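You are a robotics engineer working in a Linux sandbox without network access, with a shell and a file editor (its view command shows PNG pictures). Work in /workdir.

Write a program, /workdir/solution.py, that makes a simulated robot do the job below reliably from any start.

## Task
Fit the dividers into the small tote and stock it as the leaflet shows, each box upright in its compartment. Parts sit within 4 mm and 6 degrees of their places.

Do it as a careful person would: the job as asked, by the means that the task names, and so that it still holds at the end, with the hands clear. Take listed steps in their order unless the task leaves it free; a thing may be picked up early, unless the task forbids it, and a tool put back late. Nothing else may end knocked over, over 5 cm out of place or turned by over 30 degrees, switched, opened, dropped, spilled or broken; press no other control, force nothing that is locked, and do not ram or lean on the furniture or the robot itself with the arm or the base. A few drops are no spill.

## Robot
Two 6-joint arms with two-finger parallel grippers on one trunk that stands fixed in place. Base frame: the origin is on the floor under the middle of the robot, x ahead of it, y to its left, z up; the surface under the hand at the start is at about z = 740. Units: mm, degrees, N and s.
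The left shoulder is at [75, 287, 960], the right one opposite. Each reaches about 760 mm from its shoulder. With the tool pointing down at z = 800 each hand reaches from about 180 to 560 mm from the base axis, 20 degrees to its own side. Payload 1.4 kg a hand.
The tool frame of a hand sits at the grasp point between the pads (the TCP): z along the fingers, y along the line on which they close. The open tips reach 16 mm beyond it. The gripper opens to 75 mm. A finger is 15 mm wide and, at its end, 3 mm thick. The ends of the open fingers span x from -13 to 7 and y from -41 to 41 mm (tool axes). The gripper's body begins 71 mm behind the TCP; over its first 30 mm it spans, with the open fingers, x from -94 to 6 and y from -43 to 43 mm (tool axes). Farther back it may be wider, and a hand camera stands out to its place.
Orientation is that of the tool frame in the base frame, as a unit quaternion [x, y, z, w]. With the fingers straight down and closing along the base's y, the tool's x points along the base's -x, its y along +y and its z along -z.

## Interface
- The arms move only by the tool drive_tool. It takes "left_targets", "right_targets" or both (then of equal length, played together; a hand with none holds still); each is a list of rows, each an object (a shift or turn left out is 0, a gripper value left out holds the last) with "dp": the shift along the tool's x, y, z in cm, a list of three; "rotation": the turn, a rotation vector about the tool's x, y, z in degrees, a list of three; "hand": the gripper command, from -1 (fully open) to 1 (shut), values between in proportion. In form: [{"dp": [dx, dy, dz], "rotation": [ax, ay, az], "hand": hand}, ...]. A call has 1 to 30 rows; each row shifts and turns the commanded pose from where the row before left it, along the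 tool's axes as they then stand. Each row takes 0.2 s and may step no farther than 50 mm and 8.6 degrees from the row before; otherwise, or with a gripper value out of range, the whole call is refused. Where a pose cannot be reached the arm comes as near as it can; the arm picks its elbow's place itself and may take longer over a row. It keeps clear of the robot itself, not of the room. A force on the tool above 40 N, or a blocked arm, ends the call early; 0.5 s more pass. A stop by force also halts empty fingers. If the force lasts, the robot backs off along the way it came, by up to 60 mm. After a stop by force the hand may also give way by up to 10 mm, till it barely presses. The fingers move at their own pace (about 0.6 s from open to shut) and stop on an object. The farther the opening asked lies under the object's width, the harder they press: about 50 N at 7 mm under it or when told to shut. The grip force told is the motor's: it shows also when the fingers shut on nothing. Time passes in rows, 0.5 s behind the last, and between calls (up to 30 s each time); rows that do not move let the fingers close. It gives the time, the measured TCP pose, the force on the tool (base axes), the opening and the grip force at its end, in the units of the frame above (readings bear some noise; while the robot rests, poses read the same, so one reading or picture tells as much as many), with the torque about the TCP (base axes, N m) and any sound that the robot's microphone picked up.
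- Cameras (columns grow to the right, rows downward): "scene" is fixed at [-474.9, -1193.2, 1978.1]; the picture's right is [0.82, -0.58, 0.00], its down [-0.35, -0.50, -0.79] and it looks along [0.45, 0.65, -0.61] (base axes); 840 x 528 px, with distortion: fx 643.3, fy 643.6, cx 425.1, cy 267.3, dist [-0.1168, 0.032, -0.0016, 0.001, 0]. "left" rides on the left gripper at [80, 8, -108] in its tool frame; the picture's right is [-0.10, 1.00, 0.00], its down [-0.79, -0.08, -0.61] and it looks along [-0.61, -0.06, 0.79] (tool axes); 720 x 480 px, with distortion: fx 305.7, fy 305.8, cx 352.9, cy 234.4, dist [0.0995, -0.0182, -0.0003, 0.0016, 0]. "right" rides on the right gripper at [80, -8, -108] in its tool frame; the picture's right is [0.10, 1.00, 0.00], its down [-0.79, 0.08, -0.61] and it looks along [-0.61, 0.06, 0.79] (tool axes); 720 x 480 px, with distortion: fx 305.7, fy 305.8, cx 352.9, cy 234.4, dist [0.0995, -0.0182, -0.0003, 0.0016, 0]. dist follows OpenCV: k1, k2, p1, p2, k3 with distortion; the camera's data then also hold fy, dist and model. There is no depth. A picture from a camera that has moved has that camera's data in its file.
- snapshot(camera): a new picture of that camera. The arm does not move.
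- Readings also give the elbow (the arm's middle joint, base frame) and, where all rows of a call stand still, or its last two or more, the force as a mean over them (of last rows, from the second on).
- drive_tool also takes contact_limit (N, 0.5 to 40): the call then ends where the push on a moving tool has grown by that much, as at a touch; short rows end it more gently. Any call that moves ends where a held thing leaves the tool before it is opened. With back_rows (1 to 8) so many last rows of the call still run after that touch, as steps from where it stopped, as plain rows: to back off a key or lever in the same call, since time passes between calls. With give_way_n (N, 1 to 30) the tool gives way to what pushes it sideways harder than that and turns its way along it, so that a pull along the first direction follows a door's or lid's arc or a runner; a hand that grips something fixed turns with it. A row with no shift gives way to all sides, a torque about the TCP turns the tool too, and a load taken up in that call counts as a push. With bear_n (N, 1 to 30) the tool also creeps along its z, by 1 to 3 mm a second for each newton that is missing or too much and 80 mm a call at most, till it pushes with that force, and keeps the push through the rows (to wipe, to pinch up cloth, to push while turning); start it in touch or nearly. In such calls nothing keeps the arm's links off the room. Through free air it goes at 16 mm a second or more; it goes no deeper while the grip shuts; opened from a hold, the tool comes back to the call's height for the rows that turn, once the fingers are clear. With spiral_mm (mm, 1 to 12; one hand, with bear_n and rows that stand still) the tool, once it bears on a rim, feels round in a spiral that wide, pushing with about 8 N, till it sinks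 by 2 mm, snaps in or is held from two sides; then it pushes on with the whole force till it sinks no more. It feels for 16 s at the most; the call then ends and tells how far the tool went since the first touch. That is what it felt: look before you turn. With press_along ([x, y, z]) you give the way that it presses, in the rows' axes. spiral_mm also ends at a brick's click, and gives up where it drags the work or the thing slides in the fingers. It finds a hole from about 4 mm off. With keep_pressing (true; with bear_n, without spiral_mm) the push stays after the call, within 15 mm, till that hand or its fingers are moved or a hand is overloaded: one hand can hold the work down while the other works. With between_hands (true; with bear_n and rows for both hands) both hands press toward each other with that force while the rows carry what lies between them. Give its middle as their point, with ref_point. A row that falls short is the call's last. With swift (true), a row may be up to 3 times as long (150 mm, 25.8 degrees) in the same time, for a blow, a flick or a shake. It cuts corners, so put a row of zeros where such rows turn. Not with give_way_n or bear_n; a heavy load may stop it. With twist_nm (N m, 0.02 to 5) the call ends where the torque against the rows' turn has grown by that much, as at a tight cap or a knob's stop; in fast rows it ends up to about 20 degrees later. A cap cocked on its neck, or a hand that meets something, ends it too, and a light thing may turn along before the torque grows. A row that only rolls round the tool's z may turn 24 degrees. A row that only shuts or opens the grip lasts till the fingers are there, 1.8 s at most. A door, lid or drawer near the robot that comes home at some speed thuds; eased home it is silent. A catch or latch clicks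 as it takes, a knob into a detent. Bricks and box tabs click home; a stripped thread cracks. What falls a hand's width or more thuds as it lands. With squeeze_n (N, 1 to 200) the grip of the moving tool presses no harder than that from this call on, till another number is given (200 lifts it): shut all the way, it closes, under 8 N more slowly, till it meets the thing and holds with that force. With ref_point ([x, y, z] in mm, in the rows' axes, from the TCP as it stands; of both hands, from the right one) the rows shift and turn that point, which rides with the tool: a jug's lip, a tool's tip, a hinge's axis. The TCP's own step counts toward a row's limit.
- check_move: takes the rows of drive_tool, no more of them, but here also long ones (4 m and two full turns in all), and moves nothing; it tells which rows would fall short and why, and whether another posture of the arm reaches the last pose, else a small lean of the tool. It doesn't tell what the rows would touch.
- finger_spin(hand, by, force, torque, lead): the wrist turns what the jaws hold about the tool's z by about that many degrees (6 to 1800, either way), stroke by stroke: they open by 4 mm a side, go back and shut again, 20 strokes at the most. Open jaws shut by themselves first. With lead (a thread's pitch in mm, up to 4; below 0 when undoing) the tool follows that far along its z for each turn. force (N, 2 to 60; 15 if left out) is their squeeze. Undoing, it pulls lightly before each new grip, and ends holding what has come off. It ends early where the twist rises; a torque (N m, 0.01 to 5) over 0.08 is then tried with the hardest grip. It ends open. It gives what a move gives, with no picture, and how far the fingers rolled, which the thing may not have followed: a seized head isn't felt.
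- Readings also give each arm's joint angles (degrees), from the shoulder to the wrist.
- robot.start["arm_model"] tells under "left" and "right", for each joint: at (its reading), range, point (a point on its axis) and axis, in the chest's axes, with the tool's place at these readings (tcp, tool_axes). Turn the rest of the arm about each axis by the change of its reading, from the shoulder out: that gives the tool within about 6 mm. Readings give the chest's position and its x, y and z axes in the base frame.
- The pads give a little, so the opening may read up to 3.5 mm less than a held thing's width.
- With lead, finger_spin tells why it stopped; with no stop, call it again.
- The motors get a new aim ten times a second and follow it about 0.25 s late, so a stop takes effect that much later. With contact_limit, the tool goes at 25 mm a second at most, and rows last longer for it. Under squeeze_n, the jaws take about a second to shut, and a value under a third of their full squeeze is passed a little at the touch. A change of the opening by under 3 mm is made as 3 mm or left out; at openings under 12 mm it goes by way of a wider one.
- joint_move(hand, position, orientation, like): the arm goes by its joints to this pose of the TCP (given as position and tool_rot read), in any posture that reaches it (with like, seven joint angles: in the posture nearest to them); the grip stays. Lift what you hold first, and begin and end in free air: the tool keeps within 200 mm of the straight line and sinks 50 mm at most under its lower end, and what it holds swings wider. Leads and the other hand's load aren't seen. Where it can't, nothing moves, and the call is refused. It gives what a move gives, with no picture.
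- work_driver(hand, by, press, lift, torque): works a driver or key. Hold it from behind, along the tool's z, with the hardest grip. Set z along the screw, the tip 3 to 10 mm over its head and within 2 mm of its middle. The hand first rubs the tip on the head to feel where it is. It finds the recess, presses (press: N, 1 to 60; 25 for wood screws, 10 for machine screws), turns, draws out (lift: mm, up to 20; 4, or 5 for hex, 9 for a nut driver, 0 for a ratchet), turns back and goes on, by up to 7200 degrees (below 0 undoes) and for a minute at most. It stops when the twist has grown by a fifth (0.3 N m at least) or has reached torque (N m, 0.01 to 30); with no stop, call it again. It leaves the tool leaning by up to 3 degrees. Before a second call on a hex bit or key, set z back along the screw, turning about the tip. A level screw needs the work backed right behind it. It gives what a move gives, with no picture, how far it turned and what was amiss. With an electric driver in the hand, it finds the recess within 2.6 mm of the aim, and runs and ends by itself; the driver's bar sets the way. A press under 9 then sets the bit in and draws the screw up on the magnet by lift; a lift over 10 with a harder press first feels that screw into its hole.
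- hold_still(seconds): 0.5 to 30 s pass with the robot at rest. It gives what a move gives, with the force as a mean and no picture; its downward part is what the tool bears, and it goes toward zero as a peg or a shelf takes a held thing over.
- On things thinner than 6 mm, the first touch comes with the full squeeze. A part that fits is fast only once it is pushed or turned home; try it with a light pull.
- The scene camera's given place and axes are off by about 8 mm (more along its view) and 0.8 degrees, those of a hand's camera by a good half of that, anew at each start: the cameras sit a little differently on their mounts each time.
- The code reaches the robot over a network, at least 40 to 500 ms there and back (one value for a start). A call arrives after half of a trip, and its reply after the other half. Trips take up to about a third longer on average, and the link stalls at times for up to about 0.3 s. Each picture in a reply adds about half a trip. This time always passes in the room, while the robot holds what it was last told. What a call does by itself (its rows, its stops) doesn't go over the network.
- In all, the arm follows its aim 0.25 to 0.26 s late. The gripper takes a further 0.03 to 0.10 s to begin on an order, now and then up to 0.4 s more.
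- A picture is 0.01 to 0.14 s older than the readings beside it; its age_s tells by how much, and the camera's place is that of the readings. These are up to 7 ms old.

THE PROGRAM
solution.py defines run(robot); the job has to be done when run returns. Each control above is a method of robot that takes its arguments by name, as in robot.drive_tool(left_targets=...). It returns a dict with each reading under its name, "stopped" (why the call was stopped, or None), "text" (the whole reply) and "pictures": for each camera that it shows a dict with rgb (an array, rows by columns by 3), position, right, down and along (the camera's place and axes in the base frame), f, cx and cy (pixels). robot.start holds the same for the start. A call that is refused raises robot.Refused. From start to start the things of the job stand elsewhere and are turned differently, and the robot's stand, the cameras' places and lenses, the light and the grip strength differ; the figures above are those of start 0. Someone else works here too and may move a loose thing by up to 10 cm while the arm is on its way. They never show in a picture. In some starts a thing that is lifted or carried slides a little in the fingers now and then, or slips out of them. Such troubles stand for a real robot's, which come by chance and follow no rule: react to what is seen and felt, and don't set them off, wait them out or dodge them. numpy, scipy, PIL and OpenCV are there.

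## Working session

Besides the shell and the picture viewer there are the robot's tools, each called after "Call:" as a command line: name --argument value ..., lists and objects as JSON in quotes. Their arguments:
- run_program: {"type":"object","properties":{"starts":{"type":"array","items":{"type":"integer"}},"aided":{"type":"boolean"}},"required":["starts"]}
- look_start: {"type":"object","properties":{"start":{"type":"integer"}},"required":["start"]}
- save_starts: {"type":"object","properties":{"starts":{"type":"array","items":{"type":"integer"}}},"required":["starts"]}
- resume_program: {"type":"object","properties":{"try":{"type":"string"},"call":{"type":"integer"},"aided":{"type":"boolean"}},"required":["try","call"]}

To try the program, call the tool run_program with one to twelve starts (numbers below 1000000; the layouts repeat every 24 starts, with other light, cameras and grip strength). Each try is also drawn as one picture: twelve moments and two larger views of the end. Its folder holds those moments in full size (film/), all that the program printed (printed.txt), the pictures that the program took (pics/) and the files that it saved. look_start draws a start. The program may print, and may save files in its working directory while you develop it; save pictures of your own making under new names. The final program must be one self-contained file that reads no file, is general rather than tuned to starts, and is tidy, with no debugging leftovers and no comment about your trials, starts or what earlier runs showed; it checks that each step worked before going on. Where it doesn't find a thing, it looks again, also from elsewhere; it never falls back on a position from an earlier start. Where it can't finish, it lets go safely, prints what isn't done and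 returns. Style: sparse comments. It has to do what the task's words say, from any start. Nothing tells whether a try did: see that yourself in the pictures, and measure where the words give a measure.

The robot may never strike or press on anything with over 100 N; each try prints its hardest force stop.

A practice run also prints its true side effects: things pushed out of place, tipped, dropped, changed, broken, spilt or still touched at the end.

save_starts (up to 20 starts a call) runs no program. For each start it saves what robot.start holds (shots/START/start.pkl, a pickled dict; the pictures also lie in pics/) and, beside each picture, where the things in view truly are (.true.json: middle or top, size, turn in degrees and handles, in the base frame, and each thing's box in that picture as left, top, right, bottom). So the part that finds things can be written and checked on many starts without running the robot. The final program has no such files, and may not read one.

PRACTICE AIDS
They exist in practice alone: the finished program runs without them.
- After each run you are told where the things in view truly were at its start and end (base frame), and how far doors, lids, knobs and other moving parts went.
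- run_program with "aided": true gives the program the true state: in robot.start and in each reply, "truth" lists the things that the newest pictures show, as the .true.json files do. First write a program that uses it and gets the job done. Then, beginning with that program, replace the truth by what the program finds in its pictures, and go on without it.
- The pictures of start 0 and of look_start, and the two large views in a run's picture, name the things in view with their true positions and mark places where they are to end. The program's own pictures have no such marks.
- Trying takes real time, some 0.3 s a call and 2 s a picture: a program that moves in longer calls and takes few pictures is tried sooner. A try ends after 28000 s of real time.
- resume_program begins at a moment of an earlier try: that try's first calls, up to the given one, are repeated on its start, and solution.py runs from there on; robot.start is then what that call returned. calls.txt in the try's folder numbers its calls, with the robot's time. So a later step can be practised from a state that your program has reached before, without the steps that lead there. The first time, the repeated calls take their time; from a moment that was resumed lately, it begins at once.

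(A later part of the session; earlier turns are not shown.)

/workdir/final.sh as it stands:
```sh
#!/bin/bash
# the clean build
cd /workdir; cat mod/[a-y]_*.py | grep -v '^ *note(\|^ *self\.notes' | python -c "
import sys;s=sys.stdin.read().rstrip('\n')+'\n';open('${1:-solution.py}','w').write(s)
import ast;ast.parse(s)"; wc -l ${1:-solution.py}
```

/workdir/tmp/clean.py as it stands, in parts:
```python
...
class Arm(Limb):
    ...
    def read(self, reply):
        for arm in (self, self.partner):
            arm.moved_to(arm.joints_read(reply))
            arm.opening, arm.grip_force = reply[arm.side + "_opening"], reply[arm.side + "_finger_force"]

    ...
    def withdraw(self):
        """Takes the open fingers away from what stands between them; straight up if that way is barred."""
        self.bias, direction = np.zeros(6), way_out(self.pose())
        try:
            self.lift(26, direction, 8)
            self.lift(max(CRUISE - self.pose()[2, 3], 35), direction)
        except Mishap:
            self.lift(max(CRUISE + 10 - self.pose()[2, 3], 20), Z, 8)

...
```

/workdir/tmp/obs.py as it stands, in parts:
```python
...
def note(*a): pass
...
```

```bash
cd /workdir && sed -n 360,382p tmp/clean.py && grep -n "as mishap" -A3 mod/j_do.py && cat mod/z_debug.py | head -60 && cat tmp/fin2.py
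```

```text
        u, v = np.moveaxis(np.where(inside[..., None], uv + 0.5, 0).astype(int), -1, 0)
        return (v, u), inside & ~covered[v, u]


def hidden(eye, points, solids):
    """Which points lie behind one of the solids or the robot's plate."""
    behind = np.zeros(np.broadcast_shapes(np.shape(eye)[:-1] + (1,), points.shape[:-1]), bool)
    for T, half in (*solids, TRUNK[0]):
        back = inverse(T)
        start = apply(back, eye[..., None, :])
        way = apply(back, points) - start + 1e-9
        a, b = (0.4 - half - start) / way, (half - 0.4 - start) / way
        enter, leave = np.minimum(a, b).max(-1), np.maximum(a, b).min(-1)
        behind |= (enter < leave) & (enter < 1) & (leave > 0)
    return behind


class View:
    """One picture, white-balanced on the table top, with its edges and tints."""

    def __init__(self, rgb, lens, covered, table_tint):
        self.lens, self.covered, self.camera = lens, covered, None
        self.rgb = (rgb * TABLE_TINT / table_tint).astype(np.float32)
298:            except Mishap as mishap:
299-                note("RETRY", mishap)
300-                if not (tries_left and thing.held and self.holding(thing.parent)):
301-                    raise
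--
464:            except Exception as mishap:
465-                note("MISHAP", mishap, "" if isinstance(mishap, Mishap) else "BUG " + _tb.format_exc())
466-                print(mishap)
467-                troubled, patience = True, patience - 1


# ---------------------------------------------------------------- development only
import time as _time, pickle as _pickle, traceback as _tb, os as _os
np.set_printoptions(precision=2, suppress=True, linewidth=220)
_NAMES = {'small tote': 'tote', 'long divider': 'long', 'short divider': 'short', 'candle bulb box': 'blue', 'gauze box': 'pink', 'loose tea box': 'red', 'hand cream box': 'orange', 'ear plug box': 'purple', 'small battery box': 'green'}
_D = dict(n=0, t0=_time.time(), calls=[], job=None, truth=None, sim=0)


def note(*a):
    with open('log.txt', 'a') as f:
        print(f"[{_D['n']:3d}]", *[round(float(x), 2) if isinstance(x, (float, np.floating)) else x for x in a], file=f)


def _overlay(world, arm, view, ag):
    im = np.clip(view.rgb, 0, 255).astype(np.uint8)
    cs, _ = cv2.findContours(view.covered.astype(np.uint8), cv2.RETR_LIST, cv2.CHAIN_APPROX_NONE); cv2.drawContours(im, cs, -1, (255, 0, 255), 1)
    for t, e in world.in_sight(arm, view, world.things).items():
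        T = inverse(arm.camera.pose()) @ t.pose(); uv = view.lens.pixels(apply(T, e[:, 0])); o = view.edge_offsets(T, e, 2)[0]
        for p, k in zip(uv, o): cv2.circle(im, tuple((p * 16).round().astype(int)), 12, (0, 255, 0) if abs(k) < .9 else (255, 0, 0), -1, cv2.LINE_AA, 4)
        cv2.putText(im, f"{t.kind[:3]}{ag.get(t, -1):.2f}", tuple(uv.mean(0).astype(int)), 0, .4, (255, 255, 0))
    return im


_see = World.see


def _see_logged(self, arm, picture):
    self.notes = []
    t = _time.time()
    ag = _see(self, arm, picture)
    _D['n'] += 1
    note('  see', arm.side[0], round(_time.time() - t, 1), ' '.join(f'{k.kind[:3]}{"*" if k.parent in self.arms else ""}{v:.2f}' for k, v in ag.items()))
    for k in self.notes:
        if k[-1] is not False and k[-1] is not np.False_ and k[0] != 'shade' or k[0] == 'review': note('       ', *k)
    if _os.path.exists('log.txt'):
        cv2.imwrite(f"v{_D['n']:03d}.jpg", _overlay(self, arm, arm.view, ag)[..., ::-1], [1, 88])
    return ag


World.see = _see_logged


def _body(x):
    return _pickle.dumps(x, 3)[2:-1]


class _Recorder:
    def __init__(self, robot):
        self.robot, self.start, self.Refused = robot, robot.start, robot.Refused

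    def __getattr__(self, name):
        def call(**k):
            try: r = getattr(self.robot, name)(**k)
            except self.Refused as e:
                note('REFUSED', name, e); raise
            _D['calls'].append(name)
            _D['file'].write(_body((name, k, r)) + b'a')
            _D['sim'] = r.get('time', _D['sim'])
            if r.get('stopped'): note('STOPPED', r['stopped'])
import sys,pickle,re,numpy as np,os
exec(open('/workdir/tmp/lib.py').read().split('def overlay')[0])
from scipy.optimize import least_squares
rows=[]
for run in sys.argv[1:]:
    log=open(f'/workdir/runs/{run}/log.txt').read();c=f'/workdir/runs/{run}/last.pkl'
    if not os.path.exists(c):
        d=pickle.load(open(f'/workdir/runs/{run}/log.pkl','rb'))
        pickle.dump([r['truth'] for n,k,r in d['calls'] if n=='snapshot' and r.get('truth')][-2:],open(c,'wb'))
    S=pickle.load(open(c,'rb'))
    est=[(m[0],np.array(m[1].split(),float)) for m in re.findall(r'FINAL (\w+) \[(.*?)\]',log)]
    th=list({(t['name'],tuple(t['centre'])):t for s in S for t in s}.values())
    tote=[t for t in th if 'tote' in t['name']][0];y0=wrap(tote['yaw']-90,180);T=pose(tote['centre'])@turn(Z,y0)
    pairs=[]
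    for kind,L in SLOTS:
        c=[t for t in th if NAMES.get(t['name'])==kind and norm(apply(inverse(T),np.array([t['centre']]))[0]-L[:3,3])<20]
        e=[v[:3]-L[:3,3] for k,v in est if k==kind and norm(v[:3]-L[:3,3])<20]
        if c and e: pairs.append((kind,L[:3,3],np.array(c[0]['centre']),e[0],c[0]['yaw']))
    def res(v):
        Tv=shift(v[0],v[1],0)@T@turn(Z,v[2]);r=[v[0]/.29,v[1]/.29,v[2]/.29]
        for k,L,c,e,yaw in pairs:
            p=apply(inverse(Tv),c[None])[0]-L
            if k=='long': r+=[p[0]/.5,p[1]/.7,wrap(yaw-y0-v[2],90)/.33]
            if k=='short': r+=[p[0]/.7,p[1]/.5,wrap(yaw-y0-v[2],90)/.5]
        return r
    v=least_squares(res,[0,0,0]).x;Tv=shift(v[0],v[1],0)@T@turn(Z,v[2])
    for k,L,c,e,yaw in pairs:
        if k in BOXES: rows.append([int(run[-3:]),*L[:2],*(apply(inverse(Tv),c[None])[0]-L)[:2],*e[:2],wrap(yaw-y0-v[2],90)])
A=np.array(rows);t,e=A[:,3:5],A[:,5:7]
print(len(A),'true mean',t.mean(0),'std',t.std(0),'est',e.mean(0),e.std(0),'diff',(t-e).mean(0),(t-e).std(0),'slope',(t*e).sum(0)/(e*e).sum(0))
print('true norm pct',np.percentile(norm(t),[50,90,97,99,100]),'max yaw',abs(A[:,7]).max())
for x in(-65.7,0,65.7): print(x,[(t-e)[(abs(A[:,1]-x)<1)&(abs(A[:,2]-y)<1)].mean(0).round(1).tolist() for y in(111.4,37.1,-37.1,-111.4) if ((abs(A[:,1]-x)<1)&(abs(A[:,2]-y)<1)).any()])
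print(A[norm(t)>2.7])
```

```bash
cd /workdir && python - <<'E'
s=open('mod/j_do.py').read()
s=s.replace('''            except Mishap as mishap:
                note("RETRY", mishap)''','''            except Mishap:
                note("RETRY", _tb.format_exc().splitlines()[-1])''')
open('mod/j_do.py','w').write(s)
E
./build.sh && ./final.sh tmp/clean.py && python tmp/unused.py tmp/clean.py; cat tmp/fin.py; df -h /workdir | tail -1; free -g | head -2
```

```text
2468 solution.py
2335 tmp/clean.py
unused def run
attrs never read set()
globals used once ['run']
import sys,pickle,re,numpy as np
sys.path.insert(0,'/workdir/tmp')
exec(open('/workdir/tmp/lib.py').read().split('def overlay')[0])
for run in sys.argv[1:]:
    d=pickle.load(open(f'/workdir/runs/{run}/log.pkl','rb'));log=open(f'/workdir/runs/{run}/log.txt').read()
    S=[r['truth'] for n,k,r in d['calls'] if n=='snapshot' and r.get('truth')]
    est=[(m[0],np.array(m[1].split(),float)) for m in re.findall(r'FINAL (\w+) \[(.*?)\]',log)]
    out=[]
    if S:
        th={(t['name'],tuple(t['centre'])):t for s in S[-2:] for t in s}.values()
        tote=[t for t in th if 'tote' in t['name']][0];T=pose(tote['centre'])@turn(Z,wrap(tote['yaw']-90,180))
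        for kind,L in SLOTS:
            c=[t for t in th if NAMES.get(t['name'])==kind and norm(apply(inverse(T),np.array([t['centre']]))[0]-L[:3,3])<20]
            e=[v[:3]-L[:3,3] for k,v in est if k==kind and norm(v[:3]-L[:3,3])<20]
            p=(apply(inverse(T),np.array([c[0]['centre']]))[0]-L[:3,3]) if c else None
            out.append(f"{kind[:2]} "+(f"{p[0]:.0f},{p[1]:.0f}" if c else '?')+(f"({e[0][0]:.1f},{e[0][1]:.1f})" if e else '(?)'))
    print(run[-3:],*[f"{w[:3]}{log.count(w)}" for w in ("RETRY","MISHAP","CORRECT","forget","REFUSED","SOUND")],"|",*[o for o in out if "?" in o or np.hypot(*map(float,o[3:].split("(")[0].split(",")))>2.4 or np.hypot(*map(float,o[:-1].split("(")[1].split(",")))>2])
/dev/vda        252G   32G   50G  39% /
               total        used        free      shared  buff/cache   available
Mem:               3           0           1           0           2           3
```

Call:
run_program --starts '[208,209,210,211,212,213,214,215]' --aided true

```text
start 208: the program ran to its end; ended at 1636 s after 622 calls; force stops 0; side effects: none; picture: runs/030_start208/film.png
truly, at the start (base frame, mm): small tote middle [451.0, 91.0, 775.0], turned -90.0 degrees; long divider middle [265.0, 79.0, 776.0], turned -87.0 degrees; long divider middle [309.0, 82.0, 776.0], turned -87.0 degrees; short divider middle [448.0, 417.0, 776.0], turned -119.0 degrees; short divider middle [486.0, 396.0, 776.0], turned -119.0 degrees; short divider middle [525.0, 374.0, 776.0], turned -119.0 degrees; candle bulb box middle [336.0, -460.0, 788.0], turned 105.0 degrees; candle bulb box middle [267.0, 299.0, 788.0], turned 92.0 degrees; gauze box middle [346.0, -384.0, 787.0], turned 84.0 degrees; loose tea box middle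 [321.0, -295.0, 786.0], turned 163.0 degrees; hand cream box middle [291.0, -117.0, 784.0], turned 12.0 degrees; ear plug box middle [235.0, -303.0, 783.0], turned 1.0 degrees; loose tea box middle [319.0, 440.0, 786.0], turned -163.0 degrees; hand cream box middle [521.0, -132.0, 784.0], turned -103.0 degrees; ear plug box middle [610.0, -253.0, 783.0], turned -27.0 degrees; small battery box middle [536.0, -391.0, 782.0], turned 72.0 degrees
truly, at the end (base frame, mm): small tote middle [452.0, 91.0, 775.0], turned -90.0 degrees; long divider middle [418.0, 91.0, 774.0], turned -90.0 degrees; long divider middle [484.0, 92.0, 774.0], turned 90.0 degrees; short divider middle [451.0, 165.0, 774.0], turned -179.0 degrees; short divider middle [451.0, 17.0, 774.0], turned -179.0 degrees; short divider middle [451.0, 91.0, 774.0], turned -179.0 degrees; candle bulb box middle [517.0, 129.0, 792.0], turned 90.0 degrees; candle bulb box middle [517.0, 202.0, 792.0], turned 0.0 degrees; gauze box middle [517.0, 53.0, 791.0], turned 180.0 degrees; loose tea box middle [516.0, -22.0, 790.0], turned 90.0 degrees; hand cream box middle [451.0, 204.0, 788.0], turned -90.0 degrees; ear plug box middle [453.0, 127.0, 787.0], turned 90.0 degrees; loose tea box middle [450.0, -20.0, 790.0], turned 180.0 degrees; hand cream box middle [386.0, 203.0, 788.0], turned -90.0 degrees; ear plug box middle [386.0, 129.0, 787.0], turned 0.0 degrees; small battery box middle [386.0, -21.0, 786.0], turned 0.0 degrees
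The tote is divided and stocked.
pictures 260 calls 622 sim 1636.1 real 1673

start 209: the program ran to its end; ended at 2375 s after 763 calls; force stops 0; side effects: none; picture: runs/030_start209/film.png
truly, at the start (base frame, mm): small tote middle [492.0, 22.0, 775.0], turned 87.0 degrees; long divider middle [252.0, 45.0, 776.0], turned -86.0 degrees; long divider middle [296.0, 49.0, 776.0], turned -86.0 degrees; short divider middle [344.0, 295.0, 776.0], turned -83.0 degrees; short divider middle [388.0, 300.0, 776.0], turned -83.0 degrees; short divider middle [431.0, 305.0, 776.0], turned -83.0 degrees; candle bulb box middle [469.0, -192.0, 788.0], turned 41.0 degrees; candle bulb box middle [643.0, 375.0, 788.0], turned -122.0 degrees; gauze box middle [474.0, -433.0, 787.0], turned -180.0 degrees; loose tea box middle [335.0, -373.0, 786.0], turned 68.0 degrees; hand cream box middle [417.0, -327.0, 784.0], turned -109.0 degrees; ear plug box middle [223.0, -314.0, 783.0], turned 42.0 degrees; loose tea box middle [349.0, 464.0, 786.0], turned 123.0 degrees; hand cream box middle [604.0, -398.0, 784.0], turned 134.0 degrees; ear plug box middle [334.0, -486.0, 783.0], turned -120.0 degrees; small battery box middle [310.0, -291.0, 782.0], turned 113.0 degrees
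truly, at the end (base frame, mm): small tote middle [493.0, 22.0, 775.0], turned 87.0 degrees; long divider middle [525.0, 21.0, 774.0], turned 87.0 degrees; long divider middle [460.0, 24.0, 774.0], turned -93.0 degrees; short divider middle [497.0, 97.0, 774.0], turned -3.0 degrees; short divider middle [493.0, 22.0, 774.0], turned -3.0 degrees; short divider middle [489.0, -52.0, 774.0], turned -3.0 degrees; candle bulb box middle [565.0, 129.0, 792.0], turned 87.0 degrees; candle bulb box middle [561.0, 55.0, 792.0], turned -93.0 degrees; gauze box middle [556.0, -17.0, 791.0], turned -93.0 degrees; loose tea box middle [552.0, -91.0, 790.0], turned -3.0 degrees; hand cream box middle [432.0, 137.0, 788.0], turned 177.0 degrees; ear plug box middle [430.0, 63.0, 787.0], turned -3.0 degrees; loose tea box middle [485.0, -89.0, 790.0], turned 87.0 degrees; hand cream box middle [498.0, 132.0, 788.0], turned 177.0 degrees; ear plug box middle [495.0, 59.0, 787.0], turned -93.0 degrees; small battery box middle [422.0, -85.0, 786.0], turned -3.0 degrees
the green box is not seen at its place
The tote is divided and stocked.
pictures 302 calls 763 sim 2374.8 real 1959

start 210: the program ran to its end; ended at 1682 s after 600 calls; force stops 0; side effects: none; picture: runs/030_start210/film.png
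truly, at the start (base frame, mm): small tote middle [501.0, -1.0, 775.0], turned -92.0 degrees; long divider middle [304.0, -49.0, 776.0], turned -95.0 degrees; long divider middle [348.0, -53.0, 776.0], turned -95.0 degrees; short divider middle [496.0, 290.0, 776.0], turned -76.0 degrees; short divider middle [539.0, 300.0, 776.0], turned -76.0 degrees; short divider middle [581.0, 311.0, 776.0], turned -76.0 degrees; candle bulb box middle [722.0, -444.0, 788.0], turned 14.0 degrees; candle bulb box middle [318.0, 271.0, 788.0], turned -106.0 degrees; gauze box middle [302.0, -291.0, 787.0], turned -65.0 degrees; loose tea box middle [287.0, -375.0, 786.0], turned -69.0 degrees; hand cream box middle [379.0, -461.0, 784.0], turned 75.0 degrees; ear plug box middle [654.0, -289.0, 783.0], turned 7.0 degrees; loose tea box middle [411.0, 364.0, 786.0], turned -115.0 degrees; hand cream box middle [547.0, -302.0, 784.0], turned -137.0 degrees; ear plug box middle [479.0, -502.0, 783.0], turned -116.0 degrees; small battery box middle [401.0, -338.0, 782.0], turned 56.0 degrees
truly, at the end (base frame, mm): small tote middle [501.0, -1.0, 775.0], turned -92.0 degrees; long divider middle [468.0, 0.0, 774.0], turned -92.0 degrees; long divider middle [534.0, -2.0, 774.0], turned -92.0 degrees; short divider middle [501.0, -1.0, 774.0], turned -2.0 degrees; short divider middle [504.0, 73.0, 774.0], turned -2.0 degrees; short divider middle [499.0, -75.0, 774.0], turned -2.0 degrees; candle bulb box middle [566.0, 33.0, 792.0], turned -2.0 degrees; candle bulb box middle [571.0, 109.0, 792.0], turned 178.0 degrees; gauze box middle [566.0, -40.0, 791.0], turned -2.0 degrees; loose tea box middle [562.0, -113.0, 790.0], turned -2.0 degrees; hand cream box middle [504.0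, 109.0, 788.0], turned 88.0 degrees; ear plug box middle [437.0, 39.0, 787.0], turned -2.0 degrees; loose tea box middle [498.0, -111.0, 790.0], turned -92.0 degrees; hand cream box middle [439.0, 114.0, 788.0], turned 178.0 degrees; ear plug box middle [502.0, 37.0, 787.0], turned -92.0 degrees; small battery box middle [434.0, -35.0, 786.0], turned -2.0 degrees
the short divider is not where it was
The tote is divided and stocked.
pictures 251 calls 600 sim 1681.5 real 1653

start 211: the program ran to its end; ended at 1790 s after 625 calls; force stops 0; side effects: none; picture: runs/030_start211/film.png
truly, at the start (base frame, mm): small tote middle [508.0, 55.0, 775.0], turned -87.0 degrees; long divider middle [288.0, 99.0, 776.0], turned -101.0 degrees; long divider middle [331.0, 91.0, 776.0], turned -101.0 degrees; short divider middle [492.0, 343.0, 776.0], turned -94.0 degrees; short divider middle [536.0, 340.0, 776.0], turned -94.0 degrees; short divider middle [580.0, 338.0, 776.0], turned -94.0 degrees; candle bulb box middle [548.0, -413.0, 788.0], turned -133.0 degrees; candle bulb box middle [401.0, 440.0, 788.0], turned 57.0 degrees; gauze box middle [766.0, -335.0, 787.0], turned 40.0 degrees; loose tea box middle [444.0, -492.0, 786.0], turned 18.0 degrees; hand cream box middle [291.0, -263.0, 784.0], turned -1.0 degrees; ear plug box middle [500.0, -317.0, 783.0], turned 101.0 degrees; loose tea box middle [698.0, 345.0, 786.0], turned 51.0 degrees; hand cream box middle [550.0, -233.0, 784.0], turned 39.0 degrees; ear plug box middle [340.0, -142.0, 783.0], turned 107.0 degrees; small battery box middle [289.0, -480.0, 782.0], turned -46.0 degrees
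truly, at the end (base frame, mm): small tote middle [510.0, 54.0, 775.0], turned -87.0 degrees; long divider middle [543.0, 55.0, 774.0], turned -87.0 degrees; long divider middle [477.0, 52.0, 774.0], turned -87.0 degrees; short divider middle [510.0, 54.0, 774.0], turned -177.0 degrees; short divider middle [507.0, 128.0, 774.0], turned -177.0 degrees; short divider middle [513.0, -20.0, 774.0], turned -177.0 degrees; candle bulb box middle [574.0, 94.0, 792.0], turned -87.0 degrees; candle bulb box middle [570.0, 168.0, 792.0], turned 3.0 degrees; gauze box middle [578.0, 20.0, 791.0], turned -177.0 degrees; loose tea box middle [580.0, -53.0, 790.0], turned 3.0 degrees; hand cream box middle [505.0, 165.0, 788.0], turned 93.0 degrees; ear plug box middle [442.0, 88.0, 787.0], turned -177.0 degrees; loose tea box middle [516.0, -57.0, 790.0], turned 93.0 degrees; hand cream box middle [438.0, 162.0, 788.0], turned 3.0 degrees; ear plug box middle [508.0, 91.0, 787.0], turned -177.0 degrees; small battery box middle [450.0, -59.0, 786.0], turned -87.0 degrees
The tote is divided and stocked.
pictures 262 calls 625 sim 1789.9 real 1754

start 212: the program ran to its end; ended at 2027 s after 769 calls; force stops 0; side effects: none; picture: runs/030_start212/film.png
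truly, at the start (base frame, mm): small tote middle [464.0, 103.0, 775.0], turned -88.0 degrees; long divider middle [231.0, 113.0, 776.0], turned -85.0 degrees; long divider middle [275.0, 117.0, 776.0], turned -85.0 degrees; short divider middle [381.0, 386.0, 776.0], turned -87.0 degrees; short divider middle [425.0, 388.0, 776.0], turned -87.0 degrees; short divider middle [469.0, 390.0, 776.0], turned -87.0 degrees; candle bulb box middle [634.0, -295.0, 788.0], turned -116.0 degrees; candle bulb box middle [559.0, 353.0, 788.0], turned 104.0 degrees; gauze box middle [394.0, -458.0, 787.0], turned 9.0 degrees; loose tea box middle [509.0, -115.0, 786.0], turned 47.0 degrees; hand cream box middle [365.0, -242.0, 784.0], turned 48.0 degrees; ear plug box middle [254.0, -148.0, 783.0], turned -22.0 degrees; loose tea box middle [240.0, 335.0, 786.0], turned 24.0 degrees; hand cream box middle [244.0, -303.0, 784.0], turned -57.0 degrees; ear plug box middle [523.0, -258.0, 783.0], turned -129.0 degrees; small battery box middle [444.0, -363.0, 782.0], turned -130.0 degrees
truly, at the end (base frame, mm): small tote middle [465.0, 103.0, 775.0], turned -88.0 degrees; long divider middle [431.0, 103.0, 774.0], turned -88.0 degrees; long divider middle [497.0, 105.0, 774.0], turned -88.0 degrees; short divider middle [461.0, 178.0, 774.0], turned 2.0 degrees; short divider middle [467.0, 29.0, 774.0], turned 2.0 degrees; short divider middle [464.0, 103.0, 774.0], turned 2.0 degrees; candle bulb box middle [529.0, 143.0, 792.0], turned 2.0 degrees; candle bulb box middle [526.0, 217.0, 792.0], turned 92.0 degrees; gauze box middle [531.0, 70.0, 791.0], turned 92.0 degrees; loose tea box middle [532.0, -4.0, 790.0], turned 2.0 degrees; hand cream box middle [460.0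, 216.0, 788.0], turned 92.0 degrees; ear plug box middle [462.0, 143.0, 787.0], turned 2.0 degrees; loose tea box middle [468.0, -5.0, 790.0], turned 92.0 degrees; hand cream box middle [394.0, 215.0, 788.0], turned 2.0 degrees; ear plug box middle [398.0, 141.0, 787.0], turned -88.0 degrees; small battery box middle [402.0, -9.0, 786.0], turned -88.0 degrees
The tote is divided and stocked.
pictures 308 calls 769 sim 2027.2 real 1888

start 213: the program ran to its end; ended at 1705 s after 631 calls; force stops 0; side effects: none; picture: runs/030_start213/film.png
truly, at the start (base frame, mm): small tote middle [455.0, 30.0, 775.0], turned -90.0 degrees; long divider middle [256.0, 148.0, 776.0], turned -83.0 degrees; long divider middle [300.0, 154.0, 776.0], turned -83.0 degrees; short divider middle [430.0, 355.0, 776.0], turned -65.0 degrees; short divider middle [470.0, 374.0, 776.0], turned -65.0 degrees; short divider middle [510.0, 393.0, 776.0], turned -65.0 degrees; candle bulb box middle [422.0, -476.0, 788.0], turned 4.0 degrees; candle bulb box middle [628.0, 243.0, 788.0], turned -85.0 degrees; gauze box middle [375.0, -226.0, 787.0], turned 100.0 degrees; loose tea box middle [538.0, -464.0, 786.0], turned 72.0 degrees; hand cream box middle [576.0, -209.0, 784.0], turned 127.0 degrees; ear plug box middle [577.0, -299.0, 783.0], turned 121.0 degrees; loose tea box middle [717.0, 302.0, 786.0], turned 53.0 degrees; hand cream box middle [281.0, -401.0, 784.0], turned -103.0 degrees; ear plug box middle [249.0, -313.0, 783.0], turned 151.0 degrees; small battery box middle [465.0, -301.0, 782.0], turned -128.0 degrees
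truly, at the end (base frame, mm): small tote middle [455.0, 29.0, 775.0], turned -90.0 degrees; long divider middle [422.0, 28.0, 774.0], turned -90.0 degrees; long divider middle [488.0, 29.0, 774.0], turned -90.0 degrees; short divider middle [455.0, 103.0, 774.0], turned 0.0 degrees; short divider middle [455.0, 29.0, 774.0], turned 0.0 degrees; short divider middle [455.0, -45.0, 774.0], turned 0.0 degrees; candle bulb box middle [520.0, 65.0, 792.0], turned 0.0 degrees; candle bulb box middle [520.0, 139.0, 792.0], turned -90.0 degrees; gauze box middle [521.0, -8.0, 791.0], turned 90.0 degrees; loose tea box middle [519.0, -83.0, 790.0], turned 90.0 degrees; hand cream box middle [389.0, 139.0, 788.0], turned 90.0 degrees; ear plug box middle [456.0, 66.0, 787.0], turned -180.0 degrees; loose tea box middle [456.0, -82.0, 790.0], turned 90.0 degrees; hand cream box middle [454.0, 138.0, 788.0], turned 0.0 degrees; ear plug box middle [389.0, 65.0, 787.0], turned 90.0 degrees; small battery box middle [389.0, -9.0, 786.0], turned -179.0 degrees
The tote is divided and stocked.
pictures 265 calls 631 sim 1705.0 real 1727

start 214: the program ran to its end; ended at 1720 s after 649 calls; force stops 0; side effects: none; picture: runs/030_start214/film.png
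truly, at the start (base frame, mm): small tote middle [441.0, -12.0, 775.0], turned -90.0 degrees; long divider middle [218.0, -1.0, 776.0], turned -94.0 degrees; long divider middle [262.0, -4.0, 776.0], turned -94.0 degrees; short divider middle [461.0, 322.0, 776.0], turned -107.0 degrees; short divider middle [503.0, 309.0, 776.0], turned -107.0 degrees; short divider middle [545.0, 295.0, 776.0], turned -107.0 degrees; candle bulb box middle [467.0, -257.0, 788.0], turned -86.0 degrees; candle bulb box middle [304.0, 270.0, 788.0], turned -142.0 degrees; gauze box middle [519.0, -363.0, 787.0], turned 51.0 degrees; loose tea box middle [653.0, -444.0, 786.0], turned 20.0 degrees; hand cream box middle [631.0, -255.0, 784.0], turned -41.0 degrees; ear plug box middle [391.0, -400.0, 783.0], turned -154.0 degrees; loose tea box middle [335.0, 484.0, 786.0], turned 129.0 degrees; hand cream box middle [336.0, -239.0, 784.0], turned -166.0 degrees; ear plug box middle [269.0, -315.0, 783.0], turned 5.0 degrees; small battery box middle [263.0, -414.0, 782.0], turned -147.0 degrees
truly, at the end (base frame, mm): small tote middle [441.0, -12.0, 775.0], turned -90.0 degrees; long divider middle [408.0, -12.0, 774.0], turned -90.0 degrees; long divider middle [473.0, -12.0, 774.0], turned -90.0 degrees; short divider middle [441.0, -12.0, 774.0], turned -180.0 degrees; short divider middle [440.0, 62.0, 774.0], turned 0.0 degrees; short divider middle [441.0, -86.0, 774.0], turned -180.0 degrees; candle bulb box middle [507.0, 27.0, 792.0], turned -90.0 degrees; candle bulb box middle [505.0, 99.0, 792.0], turned 0.0 degrees; gauze box middle [507.0, -48.0, 791.0], turned 0.0 degrees; loose tea box middle [506.0, -123.0, 790.0], turned 0.0 degrees; hand cream box middle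 [374.0, 98.0, 788.0], turned -90.0 degrees; ear plug box middle [376.0, 26.0, 787.0], turned -90.0 degrees; loose tea box middle [441.0, -123.0, 790.0], turned -180.0 degrees; hand cream box middle [440.0, 100.0, 788.0], turned -90.0 degrees; ear plug box middle [441.0, 25.0, 787.0], turned 90.0 degrees; small battery box middle [375.0, -49.0, 786.0], turned -179.0 degrees
the short divider is not seen at its place
the blue box is not where it was
The tote is divided and stocked.
pictures 271 calls 649 sim 1720.2 real 1727

start 215: the program ran to its end; ended at 1783 s after 613 calls; force stops 0; side effects: none; picture: runs/030_start215/film.png
truly, at the start (base frame, mm): small tote middle [399.0, 20.0, 775.0], turned 95.0 degrees; long divider middle [184.0, 31.0, 776.0], turned -86.0 degrees; long divider middle [228.0, 34.0, 776.0], turned -86.0 degrees; short divider middle [397.0, 299.0, 776.0], turned -56.0 degrees; short divider middle [434.0, 323.0, 776.0], turned -56.0 degrees; short divider middle [471.0, 348.0, 776.0], turned -56.0 degrees; candle bulb box middle [484.0, -375.0, 788.0], turned -76.0 degrees; candle bulb box middle [201.0, 251.0, 788.0], turned -48.0 degrees; gauze box middle [278.0, -385.0, 787.0], turned -96.0 degrees; loose tea box middle [386.0, -208.0, 786.0], turned -1.0 degrees; hand cream box middle [209.0, -291.0, 784.0], turned -22.0 degrees; ear plug box middle [514.0, -293.0, 783.0], turned 74.0 degrees; loose tea box middle [255.0, 427.0, 786.0], turned -54.0 degrees; hand cream box middle [403.0, -479.0, 784.0], turned 50.0 degrees; ear plug box middle [572.0, -447.0, 783.0], turned -55.0 degrees; small battery box middle [593.0, -295.0, 782.0], turned -91.0 degrees
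truly, at the end (base frame, mm): small tote middle [399.0, 20.0, 775.0], turned 95.0 degrees; long divider middle [366.0, 16.0, 774.0], turned -85.0 degrees; long divider middle [432.0, 22.0, 774.0], turned -85.0 degrees; short divider middle [399.0, 20.0, 774.0], turned 5.0 degrees; short divider middle [406.0, -54.0, 774.0], turned 5.0 degrees; short divider middle [392.0, 93.0, 774.0], turned 5.0 degrees; candle bulb box middle [461.0, 62.0, 792.0], turned -85.0 degrees; candle bulb box middle [453.0, 136.0, 792.0], turned 95.0 degrees; gauze box middle [468.0, -11.0, 791.0], turned -85.0 degrees; loose tea box middle [473.0, -84.0, 790.0], turned -175.0 degrees; hand cream box middle [323.0, 125.0, 788.0], turned -85.0 degrees; ear plug box middle [395.0, 56.0, 787.0], turned 5.0 degrees; loose tea box middle [408.0, -91.0, 790.0], turned 5.0 degrees; hand cream box middle [388.0, 131.0, 788.0], turned 5.0 degrees; ear plug box middle [330.0, 51.0, 787.0], turned 5.0 degrees; small battery box middle [344.0, -97.0, 786.0], turned -85.0 degrees
the blue box is not seen at its place
The tote is divided and stocked.
pictures 252 calls 613 sim 1782.8 real 1727
```

```bash
cd /workdir && python tmp/fin.py $(cd runs; ls -d 030*) && python tmp/fin2.py $(cd runs; ls -d 030*) && grep -H "RETRY\|MISHAP\|BUG\|REFUSED\|SOUND\|STOPPED" runs/030*/log.txt | cut -c1-200
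```

```text
208 RET0 MIS0 COR1 for0 REF0 SOU0 | re -2,-2(-0.4,-1.6) gr ?(0.0,-0.4)
209 RET1 MIS1 COR2 for1 REF0 SOU0 | gr ?(-0.5,0.2)
210 RET0 MIS1 COR0 for0 REF0 SOU0 | gr ?(-0.2,-0.3)
211 RET0 MIS0 COR0 for0 REF0 SOU0 | gr ?(-0.9,-0.1)
212 RET1 MIS0 COR4 for0 REF0 SOU0 | re -2,2(-1.2,0.2) pu -2,3(-0.6,0.9) re -1,3(0.1,1.1) or -1,3(-0.6,0.3) pu 0,3(0.6,0.8) gr ?(-0.9,-0.5)
213 RET1 MIS0 COR0 for0 REF0 SOU0 | gr ?(-0.5,0.6)
214 RET0 MIS2 COR1 for1 REF0 SOU0 | gr ?(0.7,-0.0)
215 RET0 MIS1 COR0 for1 REF0 SOU0 | gr ?(0.2,-0.6)
80 true mean [-0.26  0.28] std [0.79 1.1 ] est [-0.03 -0.  ] [0.7  0.69] diff [-0.23  0.28] [0.48 0.76] slope [0.93 1.17]
true norm pct [1.09 2.09 2.86 3.02 3.07] max yaw 0.9769770564617488
-65.7 [[-0.2, 0.3], [0.2, 0.4], [-0.1, -0.2], [-0.1, 0.7]]
0 [[-0.1, 0.1], [-0.3, 0.1], [-0.5, 0.5]]
65.7 [[-0.2, 0.2], [-0.3, 0.1], [-0.4, 0.3], [-0.4, 0.4]]
[[ 212.      0.     37.1    -1.05    2.67   -0.55    0.94   -0.03]
 [ 212.      0.   -111.4    -0.31    3.05    0.07    1.05   -0.03]
 [ 212.    -65.7   111.4    -0.75    2.74   -0.62    0.34   -0.03]
 [ 212.    -65.7    37.1     0.62    2.95    0.59    0.82   -0.03]]
runs/030_start209/log.txt:[216] RETRY <run_path>.Mishap: the red box does not go down to its place
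runs/030_start209/log.txt:[270] MISHAP the green box is not seen at its place 
runs/030_start210/log.txt:[ 89] MISHAP the short divider is not where it was 
runs/030_start212/log.txt:[126] RETRY <run_path>.Mishap: the short divider does not go into its slots
runs/030_start213/log.txt:[134] RETRY <run_path>.Mishap: the short divider does not go into its slots
runs/030_start214/log.txt:[121] MISHAP the short divider is not seen at its place 
runs/030_start214/log.txt:[190] MISHAP the blue box is not where it was 
runs/030_start215/log.txt:[144] MISHAP the blue box is not seen at its place 
```

```bash
cd /workdir && grep "FINAL\|CORRECT" runs/030_start212/log.txt | cut -c1-200; tail -40 runs/030_start212/log.txt | head -24 | cut -c1-220; ls runs/030_start212 | tail -8; sed -n 60,102p mod/z_debug.py
```

```text
[188] CORRECT blue 1.1 [-1.25 -1.92 -0.27 -0.02 -0.01 -0.07]
[198] CORRECT blue 1.11 [-2.17 -1.02  0.03  0.    0.   -0.12]
[208] CORRECT blue 1.1 [-0.79 -2.35 -0.17  0.05 -0.02 -0.27]
[301] CORRECT orange 11.0 [-2.09  0.22  0.08  0.09 -0.08 -0.14]
[308] FINAL short [ -0.05 -75.26  -1.2   -0.11   0.08  -0.09]
[308] FINAL short [-0.02 -1.19 -1.18 -0.65  0.09  0.01]
[308] FINAL purple [-0.55 38.04 11.93  0.08 -0.26 -0.19]
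[308] FINAL green [-66.57 -37.64  10.93  -0.03  -0.14  -0.21]
[308] FINAL orange [ -0.42 111.41  12.92   0.08  -0.43   0.24]
[308] FINAL short [-0.43 73.33 -1.34  0.25  0.07  0.11]
[308] FINAL pink [ 65.96 -37.66  15.67   0.09  -0.23  -0.02]
[308] FINAL orange [-66.32 111.74  12.97   0.02  -0.13  -0.05]
[308] FINAL purple [-65.11  37.92  11.89   0.04  -0.3   -0.07]
[308] FINAL blue [66.72 35.88 16.71 -0.23 -0.23 89.98]
[308] FINAL green [ -66.11 -111.85   10.89   -0.09   -0.07    0.01]
[308] FINAL red [   0.07 -110.35   14.73   -0.04   -0.24    0.38]
[308] FINAL long [ 32.95  -0.11  -1.41   0.1   -0.06 -89.92]
[308] FINAL long [-32.9   -0.73  -1.4    0.02   0.03 -89.92]
[308] FINAL red [  64.53 -111.21   14.71   -0.01   -0.17    0.43]
[308] FINAL blue [ 65.47 110.08  16.74   0.09  -0.26  -0.27]
[308] FINAL tote [463.06 100.15 774.97  -0.02   0.06   1.14]
[299]   see l 1.1 sho0.87 pur0.65 gre0.83 ora1.00 tot0.85 sho1.00 ora0.98 pur0.70 blu0.65 gre0.80 red0.91 lon0.86 lon0.90 red0.89 blu0.94
[299]         review blue 0.65 1.0 31 0.65 1.0 [ 0. -0. -0. -0. -0. -0.] False False
[299] SET [-2.16  0.14  0.19  0.01 -0.08  0.01]
[300]   see l 0.9 pur0.65 ora0.91 tot0.86 sho0.98 ora0.96 pur0.93 blu0.71 lon0.98 blu0.94 lea1.00
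[301]   see r 1.1 sho0.59 sho0.94 pur0.47 gre0.67 ora0.89 tot0.76 sho0.79 ora0.91 pur0.69 lon0.82
[301]         review purple 0.47 1.0 34 0.47 1.0 [-0.  0. -0.  0. -0. -0.] False False
[301] CORRECT orange 11.0 [-2.09  0.22  0.08  0.09 -0.08 -0.14]
[302]   see l 1.1 sho0.86 pur0.33 gre0.81 ora0.98 tot0.82 sho0.99 ora1.00 pur0.71 blu0.45 red0.77 lon0.78 lon0.89 red0.83 blu0.88
[303]   see l 0.8 sho0.88 gre0.81 ora0.94 tot0.88 sho1.00 ora1.00 pur0.74 red0.76 lon0.80 lon0.80 red0.94
[304]   see l 0.7 sho1.00 gre0.79 ora0.89 tot0.87 sho1.00 ora0.93 pur0.75 red0.92 lon0.68 red0.89
[304] steer 0.47 [ 1.42 -0.74  0.78 -0.07  0.29  0.19]
[304] grip 51.4
[305]   see l 1.5 sho1.00 gre0.77 ora1.00 tot0.85 sho1.00 pin0.86 ora*1.00 pur0.73 lon0.90 red0.81
[305]         lettering 600 0.99 0.98 [-0.1 -0.  -0.  -0.   0.   0. ] True
[305] steer 0.93 [ 0.12  0.5   1.85 -0.18  0.11 -0.03]
[305] down [-0.22  0.6   1.65  0.18  0.12  0.03]
[306]   see l 1.4 sho0.85 pur0.58 gre0.86 ora0.98 tot0.81 sho0.97 ora0.95 pur0.61 blu0.67 gre0.77 red0.90 lon0.81 lon0.91 red0.78 blu0.94
[306]         review purple 0.58 1.0 30 0.58 1.0 [-0.  0. -0.  0. -0. -0.] False False
[306]         review purple 0.61 1.0 59 0.61 1.0 [ 0.  0. -0.  0. -0. -0.] False False
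[306] SET [-0.78  0.52  0.18  0.01 -0.07  0.04]
[307]   see r 1.4 sho0.87 sho0.75 pur0.86 gre0.67 ora0.87 tot0.81 sho0.98 pin1.00 ora0.94 pur0.89 blu0.89 gre0.88 red0.83 lon0.92 lon0.76 red0.86 blu0.77 lea1.00
[308]   see l 1.3 sho0.92 sho1.00 pur0.91 gre0.83 ora0.90 tot0.87 pin1.00 ora0.94 pur0.79 blu0.82 gre1.00 red0.89 lon0.84 lon1.00 red0.89 blu0.92 lea0.96
[308] FINAL short [ -0.05 -75.26  -1.2   -0.11   0.08  -0.09]
[308] FINAL short [-0.02 -1.19 -1.18 -0.65  0.09  0.01]
v301.jpg
v302.jpg
v303.jpg
v304.jpg
v305.jpg
v306.jpg
v307.jpg
v308.jpg
            if r.get('stopped'): note('STOPPED', r['stopped'])
            snd = [l for l in r.get('text', '').split('\n') if 'sound' in l.lower() or 'hear' in l.lower()]
            if snd: note('SOUND', snd)
            return r
        return call


_run = run
_init = Job.__init__


def _init2(self, robot):
    _D['job'] = self
    _init(self, robot)


Job.__init__ = _init2


def _report():
    if not _D["job"].world.of_kind("tote"): return
    job = _D['job']
    for t in job.world.things:
        if t.parent is job.world.tote: note('FINAL', t.kind, to_twist(t.local()))
    note('FINAL tote', to_twist(job.world.tote.pose()))


def run(robot):
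    cv2.setNumThreads(1)
    _D['file'] = open('log.pkl', 'wb')
    _D['file'].write(b'\x80\x03}' + _body('start') + _body(robot.start) + b's' + _body('calls') + b']')
    try:
        _run(_Recorder(robot))
        _report()
    except Exception:
        note(_tb.format_exc())
        print(_tb.format_exc()[-500:])
    finally:
        print('pictures', _D['n'], 'calls', len(_D['calls']), 'sim', _D['sim'], 'real', round(_time.time() - _D['t0']))
        _D['file'].write(b's.')
        _D['file'].close()
        import resource
        note('MEMORY', resource.getrusage(0).ru_maxrss // 1024, 'cpu', round(_time.process_time()))
```

```bash
cd /workdir && cat tmp/mm.py && python tmp/mm.py tmp/a.png 2 1.3 runs/030_start212/v307.jpg runs/030_start212/v308.jpg runs/030_start212/v303.jpg runs/030_start212/v306.jpg
```

```text
import sys,cv2,numpy as np
out=sys.argv[1]; cols=int(sys.argv[2]); sc=float(sys.argv[3])
ims=[]
for f in sys.argv[4:]:
    im=cv2.imread(f); im=cv2.resize(im,(int(720*sc),int(480*sc)),interpolation=cv2.INTER_CUBIC if sc>1 else cv2.INTER_AREA)
    cv2.putText(im,f.split('/')[-1][:-4],(5,20),0,.6,(0,255,255),1); ims.append(im)
while len(ims)%cols: ims.append(np.zeros_like(ims[0]))
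cv2.imwrite(out,np.vstack([np.hstack(ims[i:i+cols]) for i in range(0,len(ims),cols)]))
```

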